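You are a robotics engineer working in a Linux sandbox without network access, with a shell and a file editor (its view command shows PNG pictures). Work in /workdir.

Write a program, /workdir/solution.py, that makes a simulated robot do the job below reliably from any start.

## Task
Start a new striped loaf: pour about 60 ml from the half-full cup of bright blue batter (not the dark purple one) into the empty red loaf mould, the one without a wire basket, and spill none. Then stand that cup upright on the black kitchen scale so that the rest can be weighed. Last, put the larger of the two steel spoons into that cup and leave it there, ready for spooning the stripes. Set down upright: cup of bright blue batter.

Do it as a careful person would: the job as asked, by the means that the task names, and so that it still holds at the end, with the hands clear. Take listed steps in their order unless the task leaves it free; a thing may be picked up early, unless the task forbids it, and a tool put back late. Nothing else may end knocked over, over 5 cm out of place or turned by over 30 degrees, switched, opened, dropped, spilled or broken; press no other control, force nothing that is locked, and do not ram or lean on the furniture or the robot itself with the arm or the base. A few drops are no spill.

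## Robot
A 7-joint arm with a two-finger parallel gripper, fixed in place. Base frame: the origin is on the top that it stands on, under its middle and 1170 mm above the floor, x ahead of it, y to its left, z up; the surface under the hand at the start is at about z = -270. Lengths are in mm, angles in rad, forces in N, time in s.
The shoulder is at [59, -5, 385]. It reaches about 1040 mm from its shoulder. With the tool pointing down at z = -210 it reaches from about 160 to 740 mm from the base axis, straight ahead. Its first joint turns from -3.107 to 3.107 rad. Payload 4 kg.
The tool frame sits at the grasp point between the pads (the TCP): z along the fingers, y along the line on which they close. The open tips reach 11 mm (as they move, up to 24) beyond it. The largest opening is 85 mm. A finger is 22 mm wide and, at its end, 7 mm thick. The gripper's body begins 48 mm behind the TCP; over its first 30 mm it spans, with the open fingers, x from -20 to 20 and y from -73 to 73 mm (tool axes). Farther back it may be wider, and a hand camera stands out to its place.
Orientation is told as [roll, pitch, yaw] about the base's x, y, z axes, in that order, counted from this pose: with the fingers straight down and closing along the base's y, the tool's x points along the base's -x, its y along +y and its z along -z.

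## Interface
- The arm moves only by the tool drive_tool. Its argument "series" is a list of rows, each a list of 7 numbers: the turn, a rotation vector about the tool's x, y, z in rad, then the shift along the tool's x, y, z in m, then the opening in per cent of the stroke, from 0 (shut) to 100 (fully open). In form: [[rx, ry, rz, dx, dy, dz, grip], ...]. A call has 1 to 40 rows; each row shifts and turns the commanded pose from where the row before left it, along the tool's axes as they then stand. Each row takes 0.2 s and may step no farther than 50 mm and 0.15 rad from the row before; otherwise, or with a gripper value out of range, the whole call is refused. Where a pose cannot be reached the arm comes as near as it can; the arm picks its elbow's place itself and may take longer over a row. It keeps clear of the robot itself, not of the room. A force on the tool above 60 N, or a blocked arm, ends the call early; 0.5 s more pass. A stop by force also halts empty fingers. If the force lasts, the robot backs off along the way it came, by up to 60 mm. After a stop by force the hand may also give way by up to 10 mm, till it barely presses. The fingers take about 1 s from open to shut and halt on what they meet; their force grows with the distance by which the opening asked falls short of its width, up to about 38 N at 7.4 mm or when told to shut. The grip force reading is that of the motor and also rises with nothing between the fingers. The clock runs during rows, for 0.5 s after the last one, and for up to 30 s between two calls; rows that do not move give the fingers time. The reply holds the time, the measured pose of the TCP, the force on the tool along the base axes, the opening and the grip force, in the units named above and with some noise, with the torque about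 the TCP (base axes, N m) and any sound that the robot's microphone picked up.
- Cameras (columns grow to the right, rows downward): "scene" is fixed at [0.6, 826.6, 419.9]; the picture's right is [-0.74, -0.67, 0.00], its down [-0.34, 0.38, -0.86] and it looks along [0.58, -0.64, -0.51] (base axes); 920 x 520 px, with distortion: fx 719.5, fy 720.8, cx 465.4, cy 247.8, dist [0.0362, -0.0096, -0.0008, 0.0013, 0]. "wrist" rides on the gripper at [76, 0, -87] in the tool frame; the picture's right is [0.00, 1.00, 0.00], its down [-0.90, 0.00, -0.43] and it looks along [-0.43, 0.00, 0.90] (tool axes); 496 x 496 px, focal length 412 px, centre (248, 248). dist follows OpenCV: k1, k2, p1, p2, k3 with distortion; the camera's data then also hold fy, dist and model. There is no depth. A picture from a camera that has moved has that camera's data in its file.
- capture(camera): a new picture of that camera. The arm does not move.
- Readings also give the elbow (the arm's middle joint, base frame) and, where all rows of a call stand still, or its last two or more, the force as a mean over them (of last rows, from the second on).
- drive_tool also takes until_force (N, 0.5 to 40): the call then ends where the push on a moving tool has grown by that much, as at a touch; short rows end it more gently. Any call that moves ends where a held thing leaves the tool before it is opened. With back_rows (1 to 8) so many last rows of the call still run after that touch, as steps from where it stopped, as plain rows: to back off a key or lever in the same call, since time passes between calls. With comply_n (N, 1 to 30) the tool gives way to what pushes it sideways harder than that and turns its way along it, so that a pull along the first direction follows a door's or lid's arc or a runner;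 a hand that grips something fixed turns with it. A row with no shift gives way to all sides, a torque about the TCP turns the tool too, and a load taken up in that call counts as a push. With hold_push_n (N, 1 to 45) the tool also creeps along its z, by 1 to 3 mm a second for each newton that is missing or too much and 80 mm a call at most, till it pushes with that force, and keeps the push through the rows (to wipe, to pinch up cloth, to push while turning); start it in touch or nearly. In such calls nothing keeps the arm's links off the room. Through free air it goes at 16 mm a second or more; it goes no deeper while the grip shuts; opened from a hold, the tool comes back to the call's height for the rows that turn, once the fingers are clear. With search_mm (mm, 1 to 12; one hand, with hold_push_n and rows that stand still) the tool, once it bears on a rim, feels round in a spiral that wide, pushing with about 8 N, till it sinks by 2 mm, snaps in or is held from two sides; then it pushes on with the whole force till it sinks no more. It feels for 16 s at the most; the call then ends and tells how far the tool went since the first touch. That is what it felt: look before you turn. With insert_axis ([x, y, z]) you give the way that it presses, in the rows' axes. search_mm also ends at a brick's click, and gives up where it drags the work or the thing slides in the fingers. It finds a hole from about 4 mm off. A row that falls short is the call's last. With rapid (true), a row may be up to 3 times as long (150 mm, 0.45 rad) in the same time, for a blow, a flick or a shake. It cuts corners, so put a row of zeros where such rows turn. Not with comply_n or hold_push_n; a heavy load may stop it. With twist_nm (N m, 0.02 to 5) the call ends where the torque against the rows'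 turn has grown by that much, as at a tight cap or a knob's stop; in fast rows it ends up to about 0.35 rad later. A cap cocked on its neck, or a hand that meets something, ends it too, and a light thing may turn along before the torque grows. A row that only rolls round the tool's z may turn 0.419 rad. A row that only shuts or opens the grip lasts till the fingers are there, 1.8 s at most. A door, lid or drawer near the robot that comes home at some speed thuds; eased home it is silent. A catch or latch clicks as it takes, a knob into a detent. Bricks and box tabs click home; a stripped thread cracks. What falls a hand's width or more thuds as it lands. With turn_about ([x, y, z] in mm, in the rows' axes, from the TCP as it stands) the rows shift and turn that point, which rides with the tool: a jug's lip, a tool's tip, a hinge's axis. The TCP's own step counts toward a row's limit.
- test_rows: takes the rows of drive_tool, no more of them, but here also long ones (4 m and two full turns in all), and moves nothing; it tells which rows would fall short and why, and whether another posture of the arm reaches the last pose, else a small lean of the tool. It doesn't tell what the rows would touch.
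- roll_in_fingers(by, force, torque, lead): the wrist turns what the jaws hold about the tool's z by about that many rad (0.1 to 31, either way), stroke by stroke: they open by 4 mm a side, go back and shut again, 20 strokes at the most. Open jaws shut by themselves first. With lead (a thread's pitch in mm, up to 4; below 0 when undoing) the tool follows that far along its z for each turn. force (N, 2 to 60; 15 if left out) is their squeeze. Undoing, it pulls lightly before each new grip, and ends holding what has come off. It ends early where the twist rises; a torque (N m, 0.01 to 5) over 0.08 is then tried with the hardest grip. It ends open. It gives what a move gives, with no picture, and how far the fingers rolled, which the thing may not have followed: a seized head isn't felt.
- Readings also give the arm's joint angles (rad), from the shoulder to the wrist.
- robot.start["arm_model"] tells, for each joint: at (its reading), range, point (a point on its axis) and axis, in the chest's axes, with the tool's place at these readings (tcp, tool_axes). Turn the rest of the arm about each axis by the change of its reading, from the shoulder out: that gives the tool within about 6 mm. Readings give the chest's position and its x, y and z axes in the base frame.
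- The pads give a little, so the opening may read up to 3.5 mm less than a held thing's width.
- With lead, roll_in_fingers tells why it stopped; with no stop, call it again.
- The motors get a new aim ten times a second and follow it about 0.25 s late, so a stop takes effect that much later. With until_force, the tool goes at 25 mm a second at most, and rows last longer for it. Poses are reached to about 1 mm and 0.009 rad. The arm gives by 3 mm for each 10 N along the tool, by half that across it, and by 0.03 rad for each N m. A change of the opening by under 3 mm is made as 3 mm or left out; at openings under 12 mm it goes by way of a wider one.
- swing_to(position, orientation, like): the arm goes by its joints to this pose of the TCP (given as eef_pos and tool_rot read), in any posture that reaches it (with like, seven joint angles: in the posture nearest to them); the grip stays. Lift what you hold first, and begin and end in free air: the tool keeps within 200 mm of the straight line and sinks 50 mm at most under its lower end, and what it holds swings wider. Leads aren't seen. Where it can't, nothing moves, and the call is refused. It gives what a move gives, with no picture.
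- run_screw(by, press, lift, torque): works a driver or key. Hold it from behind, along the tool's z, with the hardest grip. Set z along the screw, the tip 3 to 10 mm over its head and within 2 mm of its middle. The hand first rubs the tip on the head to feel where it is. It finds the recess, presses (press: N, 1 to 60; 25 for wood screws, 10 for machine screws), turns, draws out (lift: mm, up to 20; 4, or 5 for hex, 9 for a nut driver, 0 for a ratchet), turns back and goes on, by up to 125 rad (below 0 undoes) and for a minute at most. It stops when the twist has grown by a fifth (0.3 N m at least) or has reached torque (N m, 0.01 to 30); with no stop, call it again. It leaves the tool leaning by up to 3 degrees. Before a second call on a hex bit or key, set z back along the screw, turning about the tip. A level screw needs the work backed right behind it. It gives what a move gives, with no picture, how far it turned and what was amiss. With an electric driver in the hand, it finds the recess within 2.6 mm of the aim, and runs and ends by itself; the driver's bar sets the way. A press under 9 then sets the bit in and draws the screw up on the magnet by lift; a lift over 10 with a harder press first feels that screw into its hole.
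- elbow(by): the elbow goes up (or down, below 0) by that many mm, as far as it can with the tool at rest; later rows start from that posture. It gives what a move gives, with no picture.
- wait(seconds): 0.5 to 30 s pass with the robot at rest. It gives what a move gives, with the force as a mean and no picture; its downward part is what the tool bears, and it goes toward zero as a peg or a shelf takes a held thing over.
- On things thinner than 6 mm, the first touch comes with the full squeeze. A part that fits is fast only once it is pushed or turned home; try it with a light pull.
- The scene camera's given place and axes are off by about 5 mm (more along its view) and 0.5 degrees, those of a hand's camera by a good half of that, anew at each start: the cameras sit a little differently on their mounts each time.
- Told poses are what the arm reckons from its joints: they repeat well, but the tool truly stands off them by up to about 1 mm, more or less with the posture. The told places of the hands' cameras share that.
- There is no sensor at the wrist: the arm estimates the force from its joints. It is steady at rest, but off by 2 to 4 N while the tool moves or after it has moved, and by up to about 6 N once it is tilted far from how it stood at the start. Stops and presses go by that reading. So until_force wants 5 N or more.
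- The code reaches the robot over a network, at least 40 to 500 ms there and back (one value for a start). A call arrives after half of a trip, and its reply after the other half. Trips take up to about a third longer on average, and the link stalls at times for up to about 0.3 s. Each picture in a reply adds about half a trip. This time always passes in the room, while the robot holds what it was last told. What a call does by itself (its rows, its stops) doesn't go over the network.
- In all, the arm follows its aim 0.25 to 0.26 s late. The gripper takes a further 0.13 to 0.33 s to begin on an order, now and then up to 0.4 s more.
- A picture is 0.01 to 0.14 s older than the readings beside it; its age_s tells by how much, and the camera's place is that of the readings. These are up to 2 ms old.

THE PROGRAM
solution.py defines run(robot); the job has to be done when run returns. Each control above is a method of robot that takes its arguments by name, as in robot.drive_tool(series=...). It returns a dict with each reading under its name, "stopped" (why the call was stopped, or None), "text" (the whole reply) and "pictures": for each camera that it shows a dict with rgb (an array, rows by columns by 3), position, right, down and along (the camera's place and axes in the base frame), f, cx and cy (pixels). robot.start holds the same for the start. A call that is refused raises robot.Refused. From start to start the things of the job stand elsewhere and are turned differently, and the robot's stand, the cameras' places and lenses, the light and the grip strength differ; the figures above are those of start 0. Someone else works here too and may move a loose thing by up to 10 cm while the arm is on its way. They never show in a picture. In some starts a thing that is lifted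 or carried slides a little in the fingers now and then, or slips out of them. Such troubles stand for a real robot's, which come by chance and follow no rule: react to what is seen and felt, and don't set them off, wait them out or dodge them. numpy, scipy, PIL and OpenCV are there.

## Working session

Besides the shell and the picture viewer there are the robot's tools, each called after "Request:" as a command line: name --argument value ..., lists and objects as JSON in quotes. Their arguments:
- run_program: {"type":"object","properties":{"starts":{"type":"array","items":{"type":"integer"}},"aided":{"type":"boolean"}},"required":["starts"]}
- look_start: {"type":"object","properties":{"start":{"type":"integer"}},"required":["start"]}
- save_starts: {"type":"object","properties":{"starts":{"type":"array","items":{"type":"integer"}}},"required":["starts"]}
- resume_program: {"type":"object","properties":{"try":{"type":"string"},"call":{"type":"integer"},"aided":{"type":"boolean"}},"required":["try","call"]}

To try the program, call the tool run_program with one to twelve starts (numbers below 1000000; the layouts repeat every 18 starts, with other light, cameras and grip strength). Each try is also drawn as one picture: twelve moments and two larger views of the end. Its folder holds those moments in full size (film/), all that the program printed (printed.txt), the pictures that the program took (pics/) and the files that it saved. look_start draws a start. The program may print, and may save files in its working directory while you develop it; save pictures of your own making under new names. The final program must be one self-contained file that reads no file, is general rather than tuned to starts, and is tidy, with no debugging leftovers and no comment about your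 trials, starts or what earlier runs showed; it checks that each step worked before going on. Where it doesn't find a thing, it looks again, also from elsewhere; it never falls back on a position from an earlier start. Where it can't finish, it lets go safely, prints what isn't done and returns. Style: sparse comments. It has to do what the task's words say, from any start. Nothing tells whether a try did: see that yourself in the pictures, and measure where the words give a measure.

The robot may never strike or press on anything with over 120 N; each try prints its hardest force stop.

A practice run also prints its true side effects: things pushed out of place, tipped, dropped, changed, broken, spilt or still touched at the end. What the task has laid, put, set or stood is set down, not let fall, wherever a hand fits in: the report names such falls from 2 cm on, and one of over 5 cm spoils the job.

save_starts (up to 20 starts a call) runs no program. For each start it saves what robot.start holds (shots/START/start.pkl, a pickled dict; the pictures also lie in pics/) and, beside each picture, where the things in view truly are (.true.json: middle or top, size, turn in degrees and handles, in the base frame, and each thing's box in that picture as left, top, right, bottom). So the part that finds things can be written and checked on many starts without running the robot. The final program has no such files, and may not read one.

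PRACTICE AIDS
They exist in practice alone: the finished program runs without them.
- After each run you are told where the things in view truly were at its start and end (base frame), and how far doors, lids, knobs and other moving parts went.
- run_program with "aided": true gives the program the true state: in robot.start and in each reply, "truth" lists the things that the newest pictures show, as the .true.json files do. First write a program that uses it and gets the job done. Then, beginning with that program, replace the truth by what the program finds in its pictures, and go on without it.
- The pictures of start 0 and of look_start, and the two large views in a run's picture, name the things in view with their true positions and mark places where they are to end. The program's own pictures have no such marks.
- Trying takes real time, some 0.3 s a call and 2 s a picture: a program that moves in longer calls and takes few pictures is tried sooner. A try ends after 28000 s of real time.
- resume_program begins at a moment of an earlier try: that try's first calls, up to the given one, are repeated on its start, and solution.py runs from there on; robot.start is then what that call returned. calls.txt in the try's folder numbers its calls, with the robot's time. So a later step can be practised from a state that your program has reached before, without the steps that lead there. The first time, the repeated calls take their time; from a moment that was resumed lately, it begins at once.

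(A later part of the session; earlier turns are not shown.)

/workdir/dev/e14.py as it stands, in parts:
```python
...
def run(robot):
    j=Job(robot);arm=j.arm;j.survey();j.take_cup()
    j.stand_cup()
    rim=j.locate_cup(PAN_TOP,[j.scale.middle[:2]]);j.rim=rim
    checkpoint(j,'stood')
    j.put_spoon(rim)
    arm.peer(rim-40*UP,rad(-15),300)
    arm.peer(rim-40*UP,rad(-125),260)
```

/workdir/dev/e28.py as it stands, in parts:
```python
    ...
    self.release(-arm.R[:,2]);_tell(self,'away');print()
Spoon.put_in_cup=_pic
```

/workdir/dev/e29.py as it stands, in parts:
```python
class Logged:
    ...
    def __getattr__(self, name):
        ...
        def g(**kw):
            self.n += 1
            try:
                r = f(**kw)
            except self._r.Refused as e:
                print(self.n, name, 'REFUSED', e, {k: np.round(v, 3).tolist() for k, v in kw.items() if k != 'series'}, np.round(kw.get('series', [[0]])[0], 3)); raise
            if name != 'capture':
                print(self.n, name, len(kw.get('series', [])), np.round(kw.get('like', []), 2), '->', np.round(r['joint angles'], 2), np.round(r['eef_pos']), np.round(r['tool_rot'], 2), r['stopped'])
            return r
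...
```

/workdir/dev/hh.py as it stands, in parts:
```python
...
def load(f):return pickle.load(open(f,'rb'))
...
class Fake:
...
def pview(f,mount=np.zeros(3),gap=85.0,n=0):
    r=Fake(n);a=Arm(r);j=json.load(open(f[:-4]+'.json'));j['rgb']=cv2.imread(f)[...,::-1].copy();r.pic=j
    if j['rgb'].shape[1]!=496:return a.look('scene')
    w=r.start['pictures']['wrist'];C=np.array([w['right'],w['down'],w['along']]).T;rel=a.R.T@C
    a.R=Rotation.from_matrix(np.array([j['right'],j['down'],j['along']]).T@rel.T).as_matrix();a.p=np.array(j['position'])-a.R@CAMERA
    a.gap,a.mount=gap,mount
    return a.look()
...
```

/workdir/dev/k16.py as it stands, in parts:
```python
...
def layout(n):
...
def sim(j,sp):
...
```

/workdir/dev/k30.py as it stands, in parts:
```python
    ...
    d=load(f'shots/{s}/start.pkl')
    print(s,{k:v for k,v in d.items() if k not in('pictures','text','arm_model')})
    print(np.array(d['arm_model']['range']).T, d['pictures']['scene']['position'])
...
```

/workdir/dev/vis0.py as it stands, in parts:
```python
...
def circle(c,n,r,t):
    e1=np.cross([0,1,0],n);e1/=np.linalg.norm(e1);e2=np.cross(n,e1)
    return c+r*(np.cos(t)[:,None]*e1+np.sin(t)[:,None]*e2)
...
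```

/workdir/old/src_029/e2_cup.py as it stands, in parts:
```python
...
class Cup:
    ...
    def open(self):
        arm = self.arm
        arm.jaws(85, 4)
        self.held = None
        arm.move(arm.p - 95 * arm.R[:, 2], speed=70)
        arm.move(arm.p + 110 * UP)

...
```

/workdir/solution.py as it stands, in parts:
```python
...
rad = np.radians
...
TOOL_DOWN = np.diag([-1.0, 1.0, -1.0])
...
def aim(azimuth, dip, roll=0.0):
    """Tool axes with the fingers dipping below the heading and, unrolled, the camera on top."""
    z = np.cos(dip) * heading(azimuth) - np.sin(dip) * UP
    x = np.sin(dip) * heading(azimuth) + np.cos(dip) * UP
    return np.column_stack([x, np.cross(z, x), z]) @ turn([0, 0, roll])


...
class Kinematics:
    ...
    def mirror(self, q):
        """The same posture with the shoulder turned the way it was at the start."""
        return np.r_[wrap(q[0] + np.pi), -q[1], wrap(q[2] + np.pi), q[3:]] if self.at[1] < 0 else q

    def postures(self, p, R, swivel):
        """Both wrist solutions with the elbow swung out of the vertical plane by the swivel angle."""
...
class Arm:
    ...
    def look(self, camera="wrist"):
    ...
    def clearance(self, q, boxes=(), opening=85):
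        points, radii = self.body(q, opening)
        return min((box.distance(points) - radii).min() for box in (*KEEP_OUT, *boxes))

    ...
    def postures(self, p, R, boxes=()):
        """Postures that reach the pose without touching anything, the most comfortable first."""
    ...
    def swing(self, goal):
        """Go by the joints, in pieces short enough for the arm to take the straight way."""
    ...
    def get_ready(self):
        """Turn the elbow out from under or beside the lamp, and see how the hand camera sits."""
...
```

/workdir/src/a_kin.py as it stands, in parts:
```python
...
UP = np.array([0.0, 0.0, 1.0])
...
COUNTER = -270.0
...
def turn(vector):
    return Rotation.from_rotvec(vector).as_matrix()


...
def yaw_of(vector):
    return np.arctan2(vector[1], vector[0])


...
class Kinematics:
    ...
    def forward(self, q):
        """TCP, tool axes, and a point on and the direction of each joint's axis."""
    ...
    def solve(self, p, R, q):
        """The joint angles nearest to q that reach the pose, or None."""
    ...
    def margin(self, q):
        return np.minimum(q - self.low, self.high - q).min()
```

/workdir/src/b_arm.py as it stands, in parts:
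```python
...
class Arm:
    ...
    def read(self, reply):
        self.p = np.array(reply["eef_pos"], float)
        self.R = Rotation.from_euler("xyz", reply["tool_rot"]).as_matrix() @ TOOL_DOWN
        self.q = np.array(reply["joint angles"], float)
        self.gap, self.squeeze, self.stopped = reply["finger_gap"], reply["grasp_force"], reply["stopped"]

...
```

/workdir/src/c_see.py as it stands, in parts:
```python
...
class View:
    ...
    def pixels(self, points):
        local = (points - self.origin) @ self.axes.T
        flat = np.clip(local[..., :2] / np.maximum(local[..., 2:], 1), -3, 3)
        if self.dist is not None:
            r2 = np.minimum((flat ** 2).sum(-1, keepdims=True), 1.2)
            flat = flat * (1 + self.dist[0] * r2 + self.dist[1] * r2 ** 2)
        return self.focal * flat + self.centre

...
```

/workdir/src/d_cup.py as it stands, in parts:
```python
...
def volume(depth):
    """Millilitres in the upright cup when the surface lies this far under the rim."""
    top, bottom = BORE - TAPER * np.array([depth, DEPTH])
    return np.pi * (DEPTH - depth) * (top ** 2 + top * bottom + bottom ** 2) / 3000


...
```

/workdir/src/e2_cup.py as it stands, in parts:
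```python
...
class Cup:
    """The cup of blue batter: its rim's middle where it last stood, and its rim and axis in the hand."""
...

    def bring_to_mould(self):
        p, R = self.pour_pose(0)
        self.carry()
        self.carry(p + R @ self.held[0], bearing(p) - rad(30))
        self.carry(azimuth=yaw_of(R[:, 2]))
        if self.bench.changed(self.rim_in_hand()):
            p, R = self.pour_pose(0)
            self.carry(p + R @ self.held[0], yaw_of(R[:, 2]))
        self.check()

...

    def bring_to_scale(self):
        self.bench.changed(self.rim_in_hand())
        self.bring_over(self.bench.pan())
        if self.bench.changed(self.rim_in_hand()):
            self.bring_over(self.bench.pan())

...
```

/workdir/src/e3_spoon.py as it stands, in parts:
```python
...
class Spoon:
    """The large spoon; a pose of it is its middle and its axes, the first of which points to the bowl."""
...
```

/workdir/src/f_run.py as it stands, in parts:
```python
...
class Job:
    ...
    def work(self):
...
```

View /tmp/a.png

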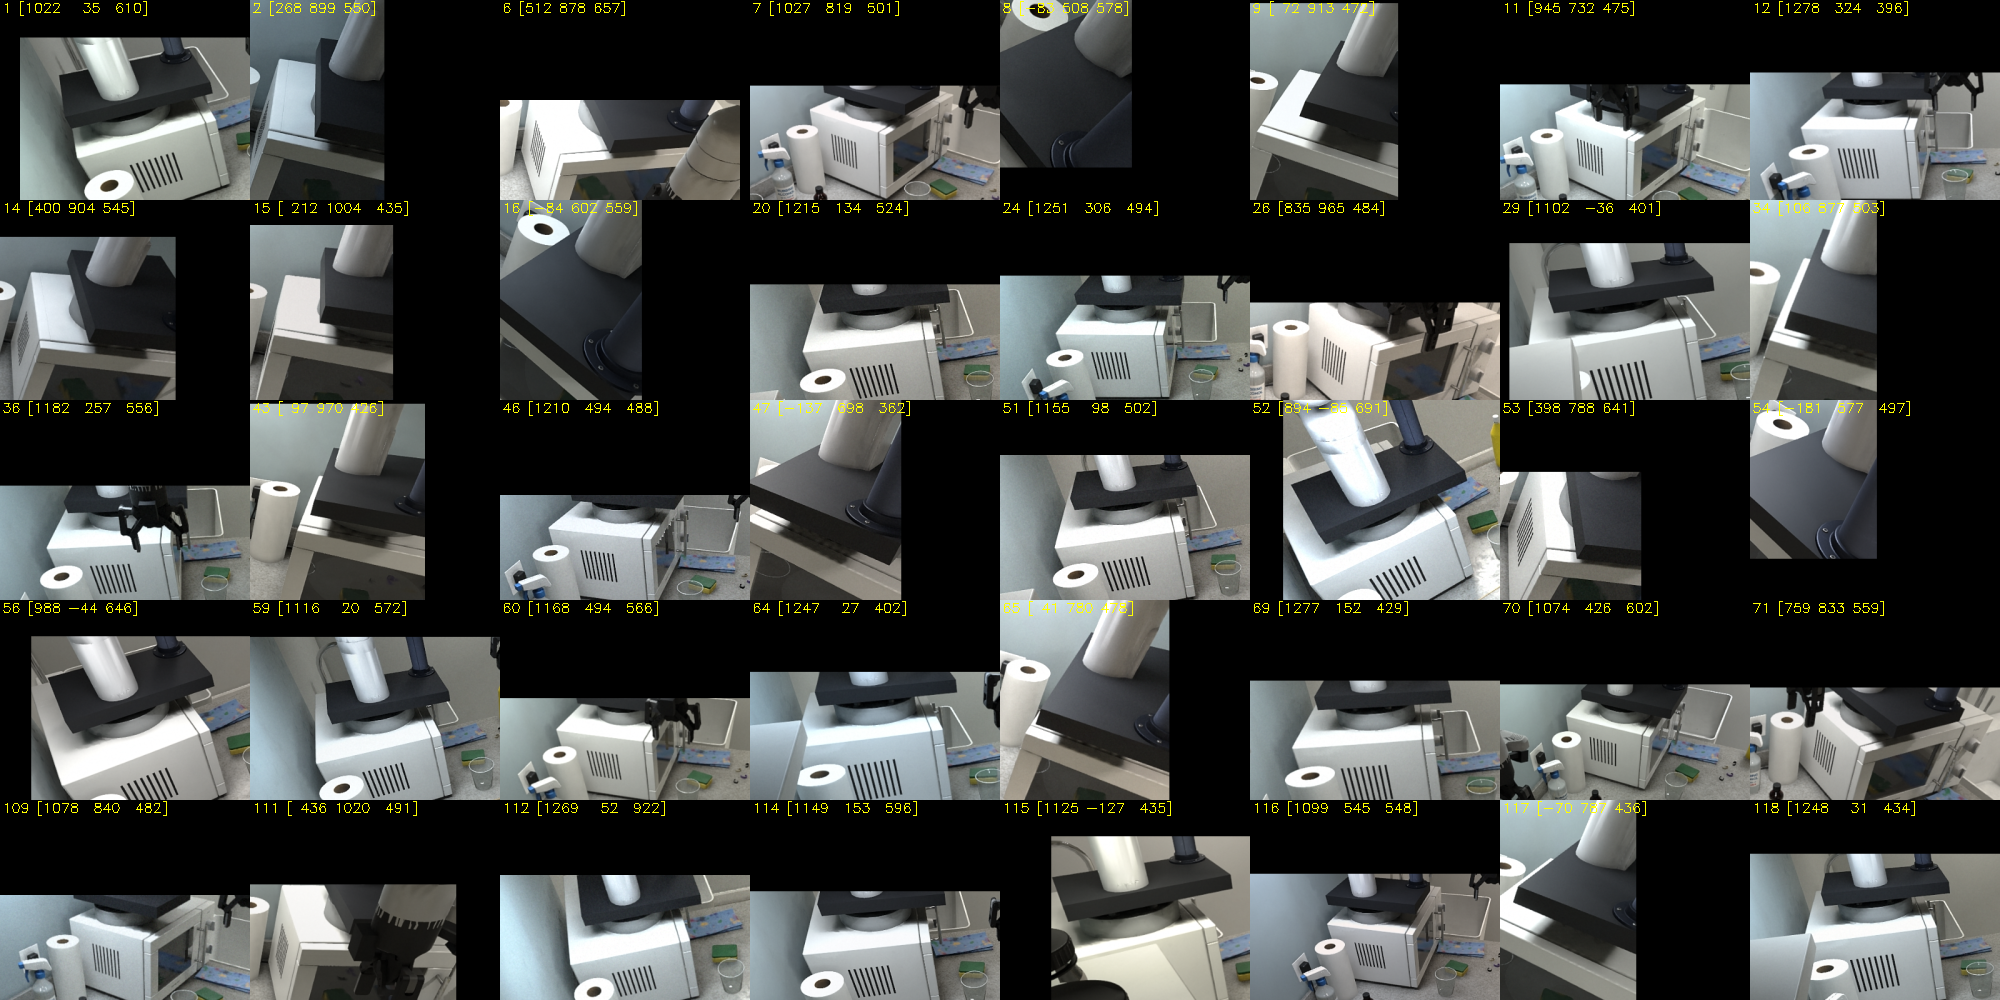

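```bash
cd /workdir && cat > dev/k32.py <<'EOF'
exec(open('/workdir/dev/hh.py').read())
ims=[]
for s in (52,112,1,29):
    f=(glob.glob(f'runs/*_start{s}/pics/000_scene.png')+glob.glob(f'shots/{s}/pics/000_scene.png'))[-1]
    im=cv2.imread(f);v=pview(f)
    for x in range(-200,101,50):
        for y in range(50,251,50):
            cv2.circle(im,tuple(v.pixels(np.array([x,y,0.])).astype(int).tolist()),2,(0,255,0) if (x,y)!=(0,150) else (0,0,255),-1)
    ims.append(im)
cv2.imwrite('/tmp/a.png',np.vstack([np.hstack(ims[:2]),np.hstack(ims[2:])]))
a=Arm(Fake(0));print(a.kin.shoulder,a.kin.upper,a.kin.fore,a.kin.hand);print(a.kin.forward(np.zeros(7))[2])
EOF
python3 dev/k32.py
```

```text
[ 59.9   -0.12 384.8 ] 420.7845612212347 314.35167858971727 309.5002260247659
[[  59.9    -0.12  256.5 ]
 [  59.94   -5.48  384.8 ]
 [  59.85  -11.85  595.13]
 [  59.82   -5.49  805.58]
 [  59.89    0.83 1014.01]
 [  59.89    1.   1119.94]
 [  59.89    1.2  1287.34]]
```

View /tmp/a.png

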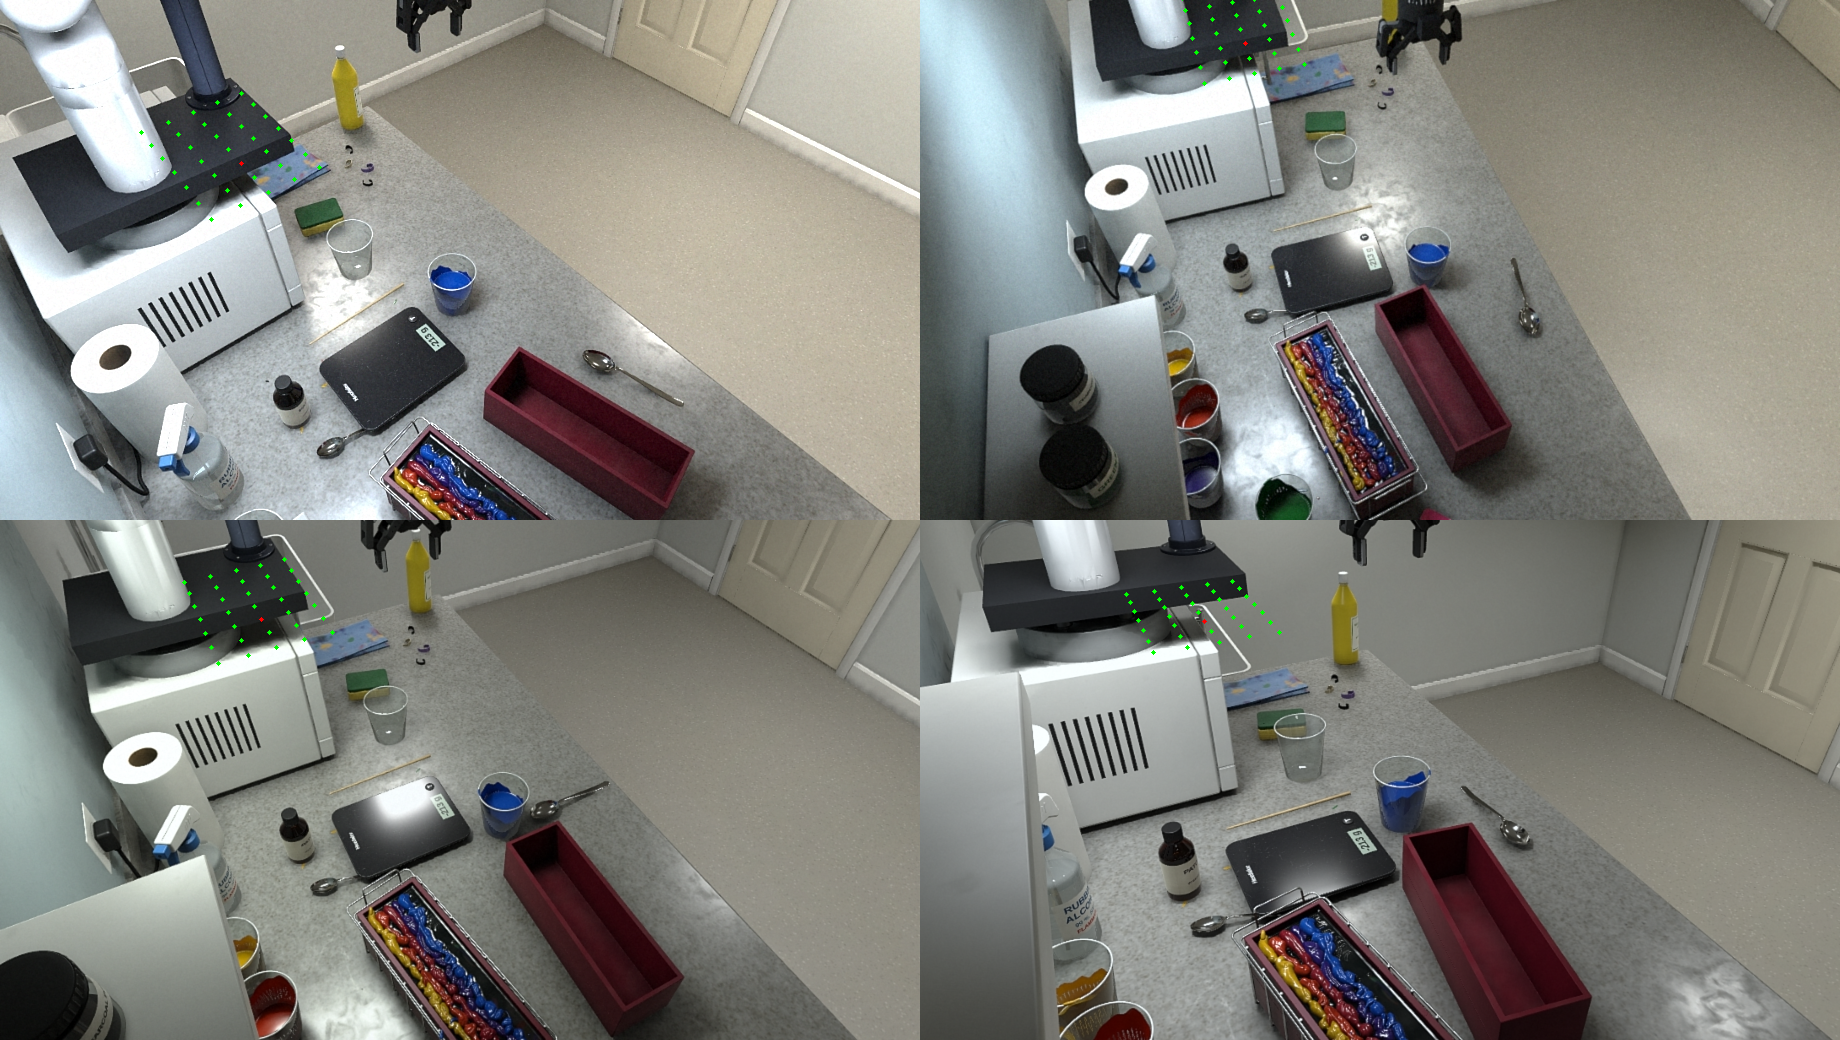

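```bash
cd /workdir && cat > dev/e30.py <<'EOF'


def run(robot):
    np.set_printoptions(suppress=True, linewidth=200, precision=2)
    arm = Arm(robot)
    arm.get_ready()
    for q2, q4, q6 in ((1.1, 1.2, 0.8), (1.4, 0.7, 0.6), (1.7, 0.4, -0.9)):
        def post(az):
            q = arm.kin.mirror(np.r_[az, q2, 0.3, q4, 0, q6, 0])
            return q
        arm.swing(post(1.5))
        for az in np.arange(1.6, 2.41, 0.08):
            q = post(az)
            p, R = arm.kin.forward(q)[:2]
            try:
                arm.read(robot.swing_to(position=p.tolist(), orientation=Rotation.from_matrix(R @ TOOL_DOWN).as_euler("xyz").tolist(), like=q.tolist()))
                print(q2, round(az, 2), 'ok', round(arm.q[0] % np.pi, 2), arm.q[1:4], arm.stopped)
            except robot.Refused as e:
                print(q2, round(az, 2), e)
                break
        if q2 == 1.1:
            R = aim(rad(-150), rad(-15))
    arm.swing(post(1.5))
    R = aim(rad(-150), rad(-10))
    for p in ([380, 480, 330], [420, 520, 300], [300, 500, 350], [350, 420, 250]):
        f = [q for s in (0.1, 0.5, 0.9, -0.3) for q in arm.kin.postures(np.array(p, float), R, s) if arm.clearance(q) > 10 and abs(q[5]) < 1.85]
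        print(p, f[:1])
        if f:
            arm.swing(f[0]); arm.look(); break
EOF
cat src/*.py dev/e30.py > solution.py
```

```text
(no output)
```

Request:
run_program --starts '[160,142]'

```text
start 160: the program ran to its end; ended at 34 s after 21 calls; force stops 0; side effects: none; picture: runs/052_start160/film.png
truly, at the start (base frame, mm): cup of blue batter middle [325.0, 376.0, -220.0], turned -165.0 degrees; empty loaf mould middle [684.0, 347.0, -222.0], turned 14.0 degrees; kitchen scale pan top [370.0, 182.0, -251.0], turned 180.0 degrees; spoon middle [663.0, 512.0, -261.0], turned -161.0 degrees; lid middle [340.0, 20.0, -161.0], turned 170.0 degrees; alcohol spray trigger middle [404.0, -150.0, -90.0], turned to -0.0 degrees (shut 0.0, open 20.0); bottle of patchouli oil middle [340.0, 20.0, -213.0], turned 170.0 degrees; kitchen scale middle [370.0, 200.0, -260.0], turned 180.0 degrees; alcohol spray middle [378.0, -135.0, -158.0], turned 150.0 degrees; teaspoon middle [435.0, 79.0, -263.0], turned -99.0 degrees; kitchen roll middle [230.0, -150.0, -155.0], turned 180.0 degrees; kitchen scale tare button middle [315.0, 286.0, -251.0], slid to -0.0 (shut 0.0, open 2.0); microwave plug middle [305.0, -241.0, -100.0], turned 180.0 degrees; swirl stick middle [225.0, 220.0, -267.0], turned -89.0 degrees; empty mixing cup middle [125.0, 280.0, -220.0], turned 180.0 degrees
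truly, at the end (base frame, mm): cup of blue batter middle [325.0, 376.0, -220.0], turned -165.0 degrees; empty loaf mould middle [684.0, 347.0, -222.0], turned 14.0 degrees; kitchen scale pan top [370.0, 182.0, -251.0], turned 180.0 degrees; spoon middle [663.0, 512.0, -261.0], turned -161.0 degrees
truly, parts that move: alcohol spray trigger turns from 0 (shut) to 20 (open) degrees: -0 at the start, -0 to -0 on the way, -0 at the end; kitchen scale tare button slides from 0 (shut) to 2 (open) mm: -0 at the start, -0 to -0 on the way, -0 at the end; microwave door turns from 0 (shut) to 100 (open) degrees: 0 at the start, 0 to 0 on the way, 0 at the end
1.1 1.6 ok 1.61 [-1.1  -2.83  1.2 ] None
1.1 1.68 ok 1.69 [-1.11 -2.82  1.19] None
1.1 1.76 it found no way there; nothing moved
1.4 1.6 ok 1.6 [-1.4  -2.83  0.7 ] None
1.4 1.68 ok 1.69 [-1.4  -2.82  0.7 ] None
1.4 1.76 it found no way there; nothing moved
1.7 1.6 ok 1.62 [-1.7  -2.74  0.4 ] None
1.7 1.68 it found no way there; nothing moved
[380, 480, 330] []
[420, 520, 300] []
[300, 500, 350] []
[350, 420, 250] []

start 142: the program ran to its end; ended at 43 s after 28 calls; force stops 0; side effects: none; picture: runs/052_start142/film.png
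truly, at the start (base frame, mm): cup of blue batter middle [325.0, 376.0, -220.0], turned -165.0 degrees; empty loaf mould middle [684.0, 347.0, -222.0], turned 14.0 degrees; kitchen scale pan top [370.0, 182.0, -251.0], turned 180.0 degrees; spoon middle [663.0, 512.0, -261.0], turned -161.0 degrees; kitchen scale tare button middle [315.0, 286.0, -251.0], slid to -0.0 (shut 0.0, open 2.0); kitchen scale middle [370.0, 200.0, -260.0], turned 180.0 degrees
truly, at the end (base frame, mm): cup of blue batter middle [325.0, 376.0, -220.0], turned -165.0 degrees; empty loaf mould middle [684.0, 347.0, -222.0], turned 14.0 degrees; kitchen scale pan top [370.0, 182.0, -251.0], turned 180.0 degrees; spoon middle [663.0, 512.0, -261.0], turned -161.0 degrees
truly, parts that move: kitchen scale tare button slides from 0 (shut) to 2 (open) mm: -0 at the start, -0 to -0 on the way, -0 at the end
1.1 1.6 ok 1.59 [1.1  0.27 1.2 ] None
1.1 1.68 ok 1.69 [1.1  0.31 1.2 ] None
1.1 1.76 ok 1.75 [1.1  0.29 1.2 ] None
1.1 1.84 ok 1.83 [1.1  0.27 1.2 ] None
1.1 1.92 it found no way there; nothing moved
1.4 1.6 ok 1.59 [1.4  0.28 0.7 ] None
1.4 1.68 ok 1.67 [1.4  0.27 0.7 ] None
1.4 1.76 ok 1.76 [1.4  0.29 0.7 ] None
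1.4 1.84 ok 1.84 [1.4  0.29 0.7 ] None
1.4 1.92 it found no way there; nothing moved
1.7 1.6 ok 1.6 [1.7  0.29 0.41] None
1.7 1.68 ok 1.67 [1.71 0.28 0.39] None
1.7 1.76 ok 1.75 [1.7  0.26 0.41] None
1.7 1.84 ok 1.84 [1.7  0.31 0.41] None
1.7 1.92 it found no way there; nothing moved
[380, 480, 330] []
[420, 520, 300] []
[300, 500, 350] []
[350, 420, 250] []
```

```bash
cd /workdir && for d in $(ls -d runs/*_start160 | tail -1) $(ls -d runs/*_start142 | tail -1); do echo $d; cat $d/printed.txt; ls $d/pics | tail -2; done
```

```text
runs/052_start160
1.1 1.6 ok 1.61 [-1.1  -2.83  1.2 ] None
1.1 1.68 ok 1.69 [-1.11 -2.82  1.19] None
1.1 1.76 it found no way there; nothing moved
1.4 1.6 ok 1.6 [-1.4  -2.83  0.7 ] None
1.4 1.68 ok 1.69 [-1.4  -2.82  0.7 ] None
1.4 1.76 it found no way there; nothing moved
1.7 1.6 ok 1.62 [-1.7  -2.74  0.4 ] None
1.7 1.68 it found no way there; nothing moved
[380, 480, 330] []
[420, 520, 300] []
[300, 500, 350] []
[350, 420, 250] []
006_wrist.json
006_wrist.png
runs/052_start142
1.1 1.6 ok 1.59 [1.1  0.27 1.2 ] None
1.1 1.68 ok 1.69 [1.1  0.31 1.2 ] None
1.1 1.76 ok 1.75 [1.1  0.29 1.2 ] None
1.1 1.84 ok 1.83 [1.1  0.27 1.2 ] None
1.1 1.92 it found no way there; nothing moved
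1.4 1.6 ok 1.59 [1.4  0.28 0.7 ] None
1.4 1.68 ok 1.67 [1.4  0.27 0.7 ] None
1.4 1.76 ok 1.76 [1.4  0.29 0.7 ] None
1.4 1.84 ok 1.84 [1.4  0.29 0.7 ] None
1.4 1.92 it found no way there; nothing moved
1.7 1.6 ok 1.6 [1.7  0.29 0.41] None
1.7 1.68 ok 1.67 [1.71 0.28 0.39] None
1.7 1.76 ok 1.75 [1.7  0.26 0.41] None
1.7 1.84 ok 1.84 [1.7  0.31 0.41] None
1.7 1.92 it found no way there; nothing moved
[380, 480, 330] []
[420, 520, 300] []
[300, 500, 350] []
[350, 420, 250] []
006_wrist.json
006_wrist.png
```

```bash
cd /workdir && cat dev/k16.py; echo ------; cat dev/k17.py; ls dev | tail -30 | tr '\n' ' '; nproc
```

```text
# random layouts: plan everything offline
exec(open('/workdir/dev/hh.py').read())
from multiprocessing import Pool
PL=[]
def note(*a):PL.append(a)
def layout(n):
    rng=np.random.default_rng(n);s=n%18;r=Fake(s);r.pic=r.start['pictures']['scene'];j=Job(r);t=truth(s);b=j.bench
    o=np.array(t['kitchen scale pan']['top'][:2])-[420,182]
    b.scale=Box([420+o[0],200+o[1],-260.5],[110,85,9.5],np.pi/2);b.others=[cup_box(np.array([175+o[0],280+o[1],-171]))]
    basket=Box([752+o[0],135+o[1],-213],[185,59,57],rad(11))
    m=t['empty loaf mould'];sp=t['spoon'];c=t['cup of blue batter']['centre']
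    mould=Box([*m['centre'][:2],-222.5],[154,52,47.5],rad(m['yaw']));rim=np.r_[c[:2],-171.];spoon=np.r_[sp['centre'][:2],COUNTER],turn(rad(sp['yaw'])*UP)
    edge=lambda B:np.vstack([np.linspace(B.corners()[a],B.corners()[c],20) for a,c in((0,2),(2,6),(6,4),(4,0))])+10*UP
    while n>=18:
        mould=Box([rng.uniform(670,760)+o[0],rng.uniform(290,400)+o[1],-222.5],[154,52,47.5],rad(rng.uniform(-20,20)))
        rim=np.r_[rng.uniform([365,365],[510,420])+o,-171.]
        spoon=np.r_[rng.uniform([390,430],[715,570])+o*[1,.4],COUNTER],turn(rng.uniform(0,6.28)*UP)
        pts=spoon[0]+SPOON@spoon[1].T
        if basket.distance(edge(mould)).min()>8 and b.scale.distance(edge(mould)).min()>15 and min(x.distance(rim-85*UP) for x in(mould,b.scale))>65 and min(x.distance(pts).min() for x in(mould,b.scale,cup_box(rim)))>30 and pts[:,1].max()<665+o[1]:break
    b.mould=mould;j.cup.rim=rim;j.sp=spoon
    j.arm.q=j.arm.hub(np.r_[0,0,0,0,-.9,-1.2,.2])
    return j
def sim_cup(j):
    C,a,b=j.cup,j.arm,j.bench;rim=C.rim
    az,hover=C.approach(rim);p,R=C.grip(rim,az);C.held=R.T@(rim-p),R.T@UP
    q=a.rehearse(hover,[C.grip(rim,az,100),(p,R)]);room=a.clearance(q,b.boxes())
    worst=9
    for t in (0,30,50,70,85,95,99):
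        qs=a.postures(*C.pour_pose(rad(t)),[b.mould])
        if not qs:return f'no pour posture {t}'
        worst=min(worst,max(a.kin.margin(x) for x in qs))
    az2=C.approach(b.pan())[0];C.rim=b.pan()
    return f'ok room {room:3.0f} pourmargin {worst:.2f}'
def sim(j,sp):
    S=j.spoon;a=j.arm
    for k in range(7):
        pl=S.plan(sp,[LAST_GRIP])
        if pl:
            q=a.rehearse(pl[2],[S.grip(sp,LAST_GRIP)]+pl[3]+[(pl[3][-1][0]+110*UP,pl[3][-1][1])],opening=34);a.q=q
            p,R=S.grip(sp,LAST_GRIP);S.held=R.T@(sp[0]-p),R.T@sp[1]
            az,hv=S.approach()
            return f'ok {k} az {np.degrees(az-bearing(j.cup.rim)):.0f}'
        pl=S.plan(sp,SHIFT_GRIPS,LIFTS,SKEWS,SHARES)
        if not pl:
            d=S.plan_drag(sp);sp=sp[0]+d[2],sp[1];a.q=d[0];continue
        p,R=pl[3][-1];az=yaw_of(R[:,0]+R[:,2]*[1,1,0]);yw=az-np.pi*(pl[0][1]>2);sp=np.r_[(p+10*np.cos(pl[0][2])*heading(az)-pl[0][0]*heading(yw))[:2],COUNTER],turn(yw*UP);a.q=pl[2]
    return 'TOO MANY'
def one(n):
    j=layout(n);out=f'{n:3d} m{j.bench.mould.middle[:2].round()} {np.degrees(j.bench.mould.yaw):4.0f} c{j.cup.rim[:2].round()} s{j.sp[0][:2].round()} {np.degrees(yaw_of(j.sp[1][:,0])):4.0f}';t0=time.time();PL.clear()
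    for f in(lambda:sim_cup(j),lambda:sim(j,j.sp)):
        try:out+=' | '+f()
        except Trouble as e:out+=' | TROUBLE '+str(e);j.cup.rim=j.bench.pan()
    return out+f' skew {PL[0][1] if PL else None} {time.time()-t0:.0f}s'
if __name__=='__main__':
    for o in Pool(2).imap(one,range(int(sys.argv[1]),int(sys.argv[2]))):print(o,flush=True)
------
# mover on the spoon: which are out of reach
exec(open('/workdir/dev/k16.py').read().split("if __name__")[0])
def moved(n):
    rng=np.random.default_rng(1000+n);j=layout(n%18);b=j.bench;j.cup.rim=b.pan();o=b.scale.middle[1]-200
    while 1:
        sp=j.sp[0]+rng.uniform(70,100)*heading(rng.uniform(0,6.28)),j.sp[1];pts=sp[0]+SPOON@sp[1].T
        if min(x.distance(pts).min() for x in(b.mould,b.scale))>20 and pts[:,1].max()<665+o:break
    j.sp=sp
    if n==999:j=layout(5);j.cup.rim=j.bench.pan();j.sp=np.array([728,464,COUNTER]),turn(rad(-176)*UP)
    return j
def one(n):
    j=moved(n);t0=time.time();PL.clear()
    try:r=sim(j,j.sp)
    except Trouble as e:r='TROUBLE '+str(e)
    return n,r,f'{n} L{n%18} s{j.sp[0][:2].round()} {np.degrees(yaw_of(j.sp[1][:,0])):4.0f} {r} {PL[0][1:] if PL else ""} {time.time()-t0:.0f}s'
if __name__=='__main__':
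    ns=[int(x) for x in sys.argv[2].split(',')] if sys.argv[1]=='l' else range(int(sys.argv[1]),int(sys.argv[2]))
    R=Pool(os.cpu_count()).map(one,ns,1)
    bad=[r for r in R if not r[1].startswith('ok')]
    for r in (R if sys.argv[1]=='l' else bad):print(r[2])
    print(len(bad),'of',len(R),','.join(str(r[0]) for r in bad))
mont2.py p1.py r1.py reg.py res.py res2.py s1.py s2.py s3.py s4.py s5.py s9.py show.py slide.py sub.py t1.py t2.py t3.py t4.py tab.py tab2.py table.py td.py tri.py v.png v2.png vis0.py w.png w1.py w2.py 2
```

```bash
cd /workdir && cat > dev/sim.py <<'EOF'
# kinematic offline run of the whole job with true places; usage: sim.py first last
exec(open('/workdir/dev/k16.py').read().split("if __name__")[0])
import traceback,copy
class Dummy:
    def hide(s,p):pass
W={}
class Bot:
    class Refused(Exception):pass
    def __init__(s,start):
        s.start=start;s.kin=Kinematics(start);s.kin.low,s.kin.high=np.array(start['arm_model']['range']).T
        s.flip=s.kin.at[1]<0;s.limit=1.69 if s.flip else 1.86;s.kin.high=s.kin.high.copy();s.kin.high[0]=s.limit+.04-np.pi*s.flip
        s.q=np.array(start['joint angles']);s.log=[];s.top={};s.gap=85.;s.room={}
    def phase(s):
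        n=[f.name for f in traceback.extract_stack()]
        return next((k for k in('get_ready','peer','take_cup','bring_to_mould','pour_','bring_to_scale','stand','put_in_cup','fetch','drag') if k in n),'take' if 'take' in n else 'tilt' if 'tilt' in n else 'other')
    def mark(s):
        k=s.phase();s.top[k]=max(s.top.get(k,-9),s.q[0]+np.pi*s.flip)
    def reply(s,stopped=None):
        p,R=s.kin.forward(s.q)[:2];s.mark()
        return {'eef_pos':p,'tool_rot':Rotation.from_matrix(R@TOOL_DOWN).as_euler('xyz'),'joint angles':s.q.copy(),'finger_gap':s.gap,'grasp_force':15,'stopped':stopped}
    def drive_tool(s,series,**k):
        p,R=s.kin.forward(s.q)[:2]
        for r in series:
            r=np.array(r)
            if np.linalg.norm(r[:3])>.15 or np.linalg.norm(r[3:6])>.05:raise s.Refused('long row')
            p=p+R@r[3:6]*1000;R=R@turn(r[:3]);q=s.kin.solve(p,R,s.q)
            if q is None:s.log.append('short:'+s.phase());return s.reply()
            s.q=q;o=r[6]*.85;s.gap=80 if 60<o<80 else 10 if o<5 else o
            if s.q[0]+np.pi*s.flip>s.limit-.01 and 'limit:'+s.phase() not in s.log:s.log.append('limit:'+s.phase())
        return s.reply()
    def swing_to(s,position,orientation,like):
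        if like[0]+np.pi*s.flip>s.limit:s.log.append('refused:'+s.phase());raise s.Refused('no way')
        s.q=np.array(like);return s.reply()
    def wait(s,seconds):return s.reply()
    def elbow(s,by):
        p,R,J,_=s.kin.forward(s.q);z0=J[3,2]
        for _ in range(60):
            tcp,_,pts,ax=s.kin.forward(s.q);Jm=np.vstack([np.cross(ax,tcp-pts).T/400,ax.T]);n=np.linalg.svd(Jm)[2][-1]
            c=[q for q in(s.kin.solve(p,R,s.q+d*n) for d in(.04,-.04)) if q is not None and s.kin.margin(q)>.045]
            c=[(s.kin.forward(q)[2][3,2],q) for q in c]
            if not c or max(x[0] for x in c)<pts[3,2]+.3 or pts[3,2]>z0+by:break
            s.q=max(c,key=lambda x:x[0])[1]
        return s.reply()
Arm.look=lambda s,camera='wrist':Dummy()
def find_mount(v):return np.zeros(3)
def find_mould(v):return W['mould'],1
def find_scale(v):return W['scale'],1
def find_cup(v,floor=0,blue=True):return (W['rim'] if blue else W['spare']),1
def fit_rim(v,rim,axis,standing=False):return W['rim'],UP,1
def track_rim(v,rim,axis):return rim,axis,1
def shore_scores(v,rim,d):return -abs(volume(d)-212.5)
def trace(*a):return None
def pool_volume(*a):return 60
def handle_score(*a):return 1
def find_spoon(v):return W['spoon'][0][:2],yaw_of(W['spoon'][1][:,0]),1
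def fit_spoon(v,sp,*a):return sp,1
_cr,_sr,_dr=Cup.release,Spoon.release,Spoon.drag
def cr(s):W['rim']=s.rim;_cr(s)
def sr(s,away):
    a=s.arm;R=a.R@s.held[1];az=yaw_of(a.R[:,0]+a.R[:,2]*[1,1,0]);yw=az+np.pi*(np.cos(az-yaw_of(R[:,0]))<0)
    W['spoon']=np.r_[(a.p+a.R@s.held[0])[:2],COUNTER],turn(yw*UP);W['moves']+=1;_sr(s,away)
def dr(s,h,p,shift):_dr(s,h,p,shift);W['spoon']=W['spoon'][0]+shift,W['spoon'][1];W['moves']+=1
Cup.release,Spoon.release,Spoon.drag=cr,sr,dr
def one(arg):
    n,flip=arg;j=layout(n);b=j.bench
    W.update(mould=b.mould,scale=b.scale,spare=b.others[0].middle+49.5*UP,rim=j.cup.rim,spoon=j.sp,moves=0)
    head=f'{n:3d} {"M" if flip else " "} c{j.cup.rim[:2].round()}'
    bot=Bot(load(f'/workdir/shots/{(160 if n%2==0 else 13) if flip else (142 if n%2==0 else 0)}/start.pkl'));job=Job(bot);res='ok';t0=time.time()
    def attempt(step,*a):return step(*a)
    job.attempt=attempt
    try:job.work()
    except (Trouble,Bot.Refused) as e:res='FAIL '+str(e)
    hi={k:round(float(v),2) for k,v in bot.top.items() if v>bot.limit-.15 and k!='get_ready'}
    return f'{head} {res} moves {W["moves"]} {hi} {sorted(set(bot.log))} {time.time()-t0:.0f}s'
if __name__=='__main__':
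    ns=[int(x) for x in sys.argv[2].split(',')] if sys.argv[1]=='l' else range(int(sys.argv[1]),int(sys.argv[2]))
    for o in Pool(2).imap(one,[(n,f) for n in ns for f in ((0,1) if len(sys.argv)<4 else (int(sys.argv[3]),))]):print(o,flush=True)
EOF
OMP_NUM_THREADS=1 OPENBLAS_NUM_THREADS=1 timeout 560 python3 dev/sim.py 0 18
```

```text
multiprocessing.pool.RemoteTraceback: 
"""
Traceback (most recent call last):
  File "/workdir/dev/sim.py", line 71, in one
    try:job.work()
        ~~~~~~~~^^
  File "<string>", line 69, in work
  File "/workdir/dev/sim.py", line 69, in attempt
    def attempt(step,*a):return step(*a)
                                ~~~~^^^^
  File "<string>", line 37, in pour
  File "<string>", line 55, in take
  File "/workdir/dev/sim.py", line 51, in shore_scores
    def shore_scores(v,rim,d):return -abs(volume(d)-212.5)
                                          ~~~~~~^^^
  File "<string>", line 90, in volume
ValueError: setting an array element with a sequence. The requested array has an inhomogeneous shape after 1 dimensions. The detected shape was (2,) + inhomogeneous part.
"""

The above exception was the direct cause of the following exception:

Traceback (most recent call last):
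  File "/workdir/dev/sim.py", line 77, in <module>
    for o in Pool(2).imap(one,[(n,f) for n in ns for f in ((0,1) if len(sys.argv)<4 else (int(sys.argv[3]),))]):print(o,flush=True)
             ~~~~~~~~~~~~^^^^^^^^^^^^^^^^^^^^^^^^^^^^^^^^^^^^^^^^^^^^^^^^^^^^^^^^^^^^^^^^^^^^^^^^^^^^^^^^^^^^^^
ValueError: setting an array element with a sequence. The requested array has an inhomogeneous shape after 1 dimensions. The detected shape was (2,) + inhomogeneous part.
```

```bash
cd /workdir && sed -i 's/return -abs(volume(d)-212.5)/return -abs(np.array([volume(x) for x in d])-212.5)/' dev/sim.py && OMP_NUM_THREADS=1 OPENBLAS_NUM_THREADS=1 timeout 560 python3 dev/sim.py 0 18 2>&1 | tee /tmp/base18.txt
```

```text
  0   c[441. 386.] ok moves 3 {'peer': 1.86} ['limit:peer', 'refused:peer'] 2s
  0 M c[441. 386.] ok moves 3 {'peer': 1.69, 'take': 1.69, 'bring_to_mould': 1.56, 'fetch': 1.69} ['limit:fetch', 'limit:peer', 'limit:take', 'refused:peer', 'refused:take', 'short:fetch', 'short:peer'] 2s
  1   c[450. 420.] ok moves 2 {'peer': 1.86} ['limit:peer', 'refused:peer'] 3s
  1 M c[450. 420.] ok moves 2 {'peer': 1.69, 'take': 1.69, 'bring_to_mould': 1.55, 'fetch': 1.69} ['limit:fetch', 'limit:peer', 'limit:take', 'refused:fetch', 'refused:peer', 'refused:take', 'short:peer'] 3s
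  2   c[500. 370.] ok moves 1 {'peer': 1.86} ['limit:peer', 'refused:peer'] 1s
  2 M c[500. 370.] ok moves 1 {'peer': 1.69, 'take': 1.65} ['limit:peer', 'limit:take', 'refused:peer', 'refused:take', 'short:peer'] 1s
  3   c[500. 370.] ok moves 2 {'peer': 1.86} ['limit:peer', 'refused:peer'] 1s
  3 M c[500. 370.] ok moves 2 {'peer': 1.69, 'take': 1.69, 'fetch': 1.69} ['limit:fetch', 'limit:peer', 'limit:take', 'refused:peer', 'refused:take', 'short:peer'] 2s
  4   c[481. 382.] ok moves 2 {'peer': 1.86} ['limit:peer', 'refused:peer'] 1s
  4 M c[481. 382.] ok moves 2 {'peer': 1.69, 'take': 1.69, 'bring_to_mould': 1.55, 'fetch': 1.64} ['limit:peer', 'limit:take', 'refused:peer', 'refused:take', 'short:peer'] 1s
  5   c[427. 384.] ok moves 3 {'peer': 1.86} ['limit:peer', 'refused:peer'] 2s
  5 M c[427. 384.] ok moves 3 {'peer': 1.69, 'take': 1.69, 'bring_to_mould': 1.56, 'fetch': 1.69} ['limit:fetch', 'limit:peer', 'limit:take', 'refused:peer', 'refused:take', 'short:fetch', 'short:peer'] 2s
  6   c[469. 373.] ok moves 2 {'peer': 1.86} ['limit:peer', 'refused:peer'] 2s
  6 M c[469. 373.] ok moves 2 {'peer': 1.69, 'take': 1.69, 'bring_to_mould': 1.55} ['limit:peer', 'limit:take', 'refused:peer', 'refused:take', 'short:peer'] 2s
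  7   c[371. 372.] ok moves 2 {'peer': 1.86, 'take': 1.79} ['limit:peer', 'refused:peer'] 1s
  7 M c[371. 372.] ok moves 2 {'peer': 1.69, 'take': 1.69, 'bring_to_mould': 1.62, 'fetch': 1.64} ['limit:peer', 'limit:take', 'refused:peer', 'refused:take', 'short:peer', 'short:take'] 1s
  8   c[456. 434.] ok moves 2 {'peer': 1.86} ['limit:peer', 'refused:peer', 'short:take'] 1s
  8 M c[456. 434.] ok moves 2 {'peer': 1.69, 'take': 1.69, 'bring_to_mould': 1.55, 'fetch': 1.6} ['limit:peer', 'limit:take', 'refused:peer', 'refused:take', 'short:peer', 'short:take'] 2s
  9   c[500. 435.] ok moves 1 {'peer': 1.86} ['limit:peer', 'refused:peer'] 1s
  9 M c[500. 435.] ok moves 1 {'peer': 1.69, 'take': 1.66} ['limit:peer', 'limit:take', 'refused:peer', 'refused:take', 'short:peer'] 1s
 10   c[500. 370.] ok moves 1 {'peer': 1.86} ['limit:peer', 'refused:peer'] 1s
 10 M c[500. 370.] ok moves 1 {'peer': 1.69, 'take': 1.65} ['limit:peer', 'limit:take', 'refused:peer', 'refused:take', 'short:peer'] 1s
 11   c[332. 374.] ok moves 1 {'peer': 1.86, 'take': 1.81} ['limit:peer', 'refused:peer'] 1s
 11 M c[332. 374.] FAIL long row moves 0 {'peer': 1.69, 'take': 1.69, 'bring_to_mould': 1.69, 'tilt': 1.69} ['limit:bring_to_mould', 'limit:peer', 'limit:take', 'refused:peer', 'refused:take', 'short:bring_to_mould', 'short:peer', 'short:take', 'short:tilt'] 0s
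 12   c[387. 384.] ok moves 1 {'peer': 1.86, 'take': 1.71} ['limit:peer', 'refused:peer'] 1s
 12 M c[387. 384.] ok moves 1 {'peer': 1.69, 'take': 1.69, 'bring_to_mould': 1.59, 'fetch': 1.69, 'put_in_cup': 1.69} ['limit:fetch', 'limit:peer', 'limit:put_in_cup', 'limit:take', 'refused:peer', 'refused:take', 'short:peer'] 1s
 13   c[452. 382.] ok moves 2 {'peer': 1.86} ['limit:peer', 'refused:peer'] 2s
 13 M c[452. 382.] ok moves 2 {'peer': 1.69, 'take': 1.69, 'bring_to_mould': 1.56, 'fetch': 1.66} ['limit:peer', 'limit:take', 'refused:peer', 'refused:take', 'short:peer'] 2s
 14   c[396. 384.] ok moves 1 {'peer': 1.86, 'take': 1.72} ['limit:peer', 'refused:peer'] 1s
 14 M c[396. 384.] FAIL long row moves 0 {'peer': 1.69, 'take': 1.69} ['limit:peer', 'limit:take', 'refused:peer', 'refused:take', 'short:peer', 'short:take'] 0s
 15   c[500. 370.] ok moves 2 {'peer': 1.86} ['limit:peer', 'refused:peer'] 1s
 15 M c[500. 370.] ok moves 2 {'peer': 1.69, 'take': 1.65} ['limit:peer', 'limit:take', 'refused:peer', 'refused:take', 'short:peer'] 1s
 16   c[325. 376.] ok moves 2 {'peer': 1.86, 'take': 1.83, 'bring_to_mould': 1.72} ['limit:peer', 'refused:peer'] 2s
 16 M c[325. 376.] ok moves 2 {'peer': 1.69, 'take': 1.69, 'bring_to_mould': 1.67, 'fetch': 1.6} ['limit:peer', 'limit:take', 'refused:peer', 'refused:take', 'short:peer', 'short:take'] 2s
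 17   c[450. 370.] ok moves 1 {'peer': 1.86} ['limit:peer', 'refused:peer'] 1s
 17 M c[450. 370.] ok moves 1 {'peer': 1.69, 'take': 1.69, 'bring_to_mould': 1.56, 'fetch': 1.69, 'put_in_cup': 1.69} ['limit:fetch', 'limit:peer', 'limit:put_in_cup', 'limit:take', 'refused:peer', 'refused:take', 'short:peer'] 1s
```

```bash
cd /workdir; for d in runs/0[01]*_start13 runs/0[01]*_start4 runs/0[01]*_start17; do echo "== $d"; cat $d/calls.txt | head -12 | tr '\n' ';'; echo; tail -12 $d/printed.txt | cut -c1-220; done 2>/dev/null | head -90; grep -l "unfold" runs/01[0-3]*_start13/solution.py
```

```text
== runs/013_start13
1 2.9 s swing_to;2 6.4 s swing_to;3 9.6 s swing_to;4 13.6 s swing_to;5 16.7 s swing_to;6 19.9 s swing_to;7 20.0 s capture;8 21.7 s swing_to;9 21.8 s capture;10 24.5 s swing_to;11 24.8 s capture;12 26.7 s swing_to;
26.7
== runs/014_start13
1 2.9 s swing_to;2 6.4 s swing_to;3 6.5 s capture;4 9.9 s swing_to;5 12.8 s swing_to;6 12.9 s capture;7 14.0 s swing_to;8 14.1 s capture;9 17.5 s swing_to;10 19.9 s swing_to;11 19.9 s capture;12 24.5 s drive_tool;
Traceback (most recent call last):
  File "solution.py", line 766, in run
    j=Job(robot);j.survey();j.take_cup();print('V0',j.filled)
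                            ~~~~~~~~~~^^
  File "solution.py", line 634, in take_cup
    raise Slipped("the cup is no longer where it stood")
<run_path>.Slipped: the cup is no longer where it stood
== runs/015_start13
1 0.1 s capture;
  File "solution.py", line 746, in _look2
    v=_look(self,camera);r=_LAST['r']
  File "solution.py", line 212, in look
    self.read(reply)
    ~~~~~~~~~^^^^^^^
  File "solution.py", line 753, in _read2
    _read(self,r);self.reply=r
    ~~~~~^^^^^^^^
  File "solution.py", line 174, in read
    self.p = np.array(reply["eef_pos"], float)
                      ~~~~~^^^^^^^^^^^
KeyError: 'eef_pos'
== runs/016_start13
1 0.1 s capture;2 2.9 s swing_to;3 5.8 s swing_to;4 5.9 s capture;5 8.7 s swing_to;6 11.6 s swing_to;7 11.7 s capture;8 12.8 s swing_to;9 12.9 s capture;10 15.6 s swing_to;11 18.1 s swing_to;12 18.2 s capture;
V0 214.3600150646994
V0 211.5731465918559
198.1
== runs/011_start4
1 3.2 s swing_to;2 5.5 s swing_to;
  File "solution.py", line 191, in swing
    self.swing(q, splits - 1)
    ~~~~~~~~~~^^^^^^^^^^^^^^^
  File "solution.py", line 190, in swing
    self.swing((self.q + q) / 2, splits - 1)
    ~~~~~~~~~~^^^^^^^^^^^^^^^^^^^^^^^^^^^^^^
  File "solution.py", line 190, in swing
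    self.swing((self.q + q) / 2, splits - 1)
    ~~~~~~~~~~^^^^^^^^^^^^^^^^^^^^^^^^^^^^^^
  File "solution.py", line 189, in swing
    raise Trouble("the arm finds no way to its next posture")
<run_path>.Trouble: the arm finds no way to its next posture
== runs/012_start4
1 3.8 s swing_to;2 6.3 s swing_to;3 7.7 s swing_to;4 11.7 s swing_to;
wrist_force: [0.6, 0.3, -0.4]
moment: [0.02, 0.16, 0.1]
finger_gap: 85.1
grasp_force: 0.1
joint angles: [-1.861, -0.351, -2.368, 1.983, -0.663, 1.527, -1.936]
elbow: [87.0, 146.9, 778.7]
the forearm leant on something, up to 53 N
chest position: [-0.1, -0.0, 384.9]
chest axes: [[1.0, -0.0001, 0.0], [0.0001, 1.0, -0.0001], [0.0, 0.0001, 1.0]]
hardest press of base, trunk or arm so far: 49 N
stops so far: 1
stopped: the arm was blocked (forearm on something outside); the commanded pose is now the measured one
== runs/019_start4
1 0.1 s capture;2 3.0 s swing_to;3 5.7 s swing_to;4 5.9 s capture;5 9.4 s swing_to;6 12.2 s swing_to;7 12.3 s capture;8 15.1 s swing_to;9 17.6 s swing_to;10 17.7 s capture;11 22.4 s drive_tool;12 22.5 s capture;
V0 217.2
reached 93.14928448867937
== runs/0[01]*_start17

runs/013_start13/solution.py
```

```bash
cd /workdir && cat > dev/k33.py <<'EOF'
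exec(open('/workdir/dev/hh.py').read())
for f in sorted(glob.glob('shots/*/start.pkl')):
    d=load(f);q=np.array(d['joint angles'])
    if q[1]<0 or abs(q[2])>1.3:print(f,q,d['eef_pos'],d['elbow'])
EOF
python3 dev/k33.py
```

```text
shots/13/start.pkl [-2.19 -0.96 -1.95  2.26 -1.25  0.93 -2.06] [369.8, 71.7, 120.1] [251.3, 290.0, 623.0]
shots/160/start.pkl [-2.02 -0.98 -1.92  2.25 -1.26  0.96 -2.22] [356.6, 122.2, 120.1] [201.0, 323.0, 614.8]
shots/17/start.pkl [-1.99 -0.96 -1.95  2.25 -1.24  0.93 -2.28] [350.8, 135.7, 120.1] [188.1, 323.2, 622.1]
shots/4/start.pkl [-2.3  -1.14 -1.79  1.67 -1.15  1.33 -2.41] [535.2, 95.8, 166.3] [305.9, 296.0, 556.0]
```

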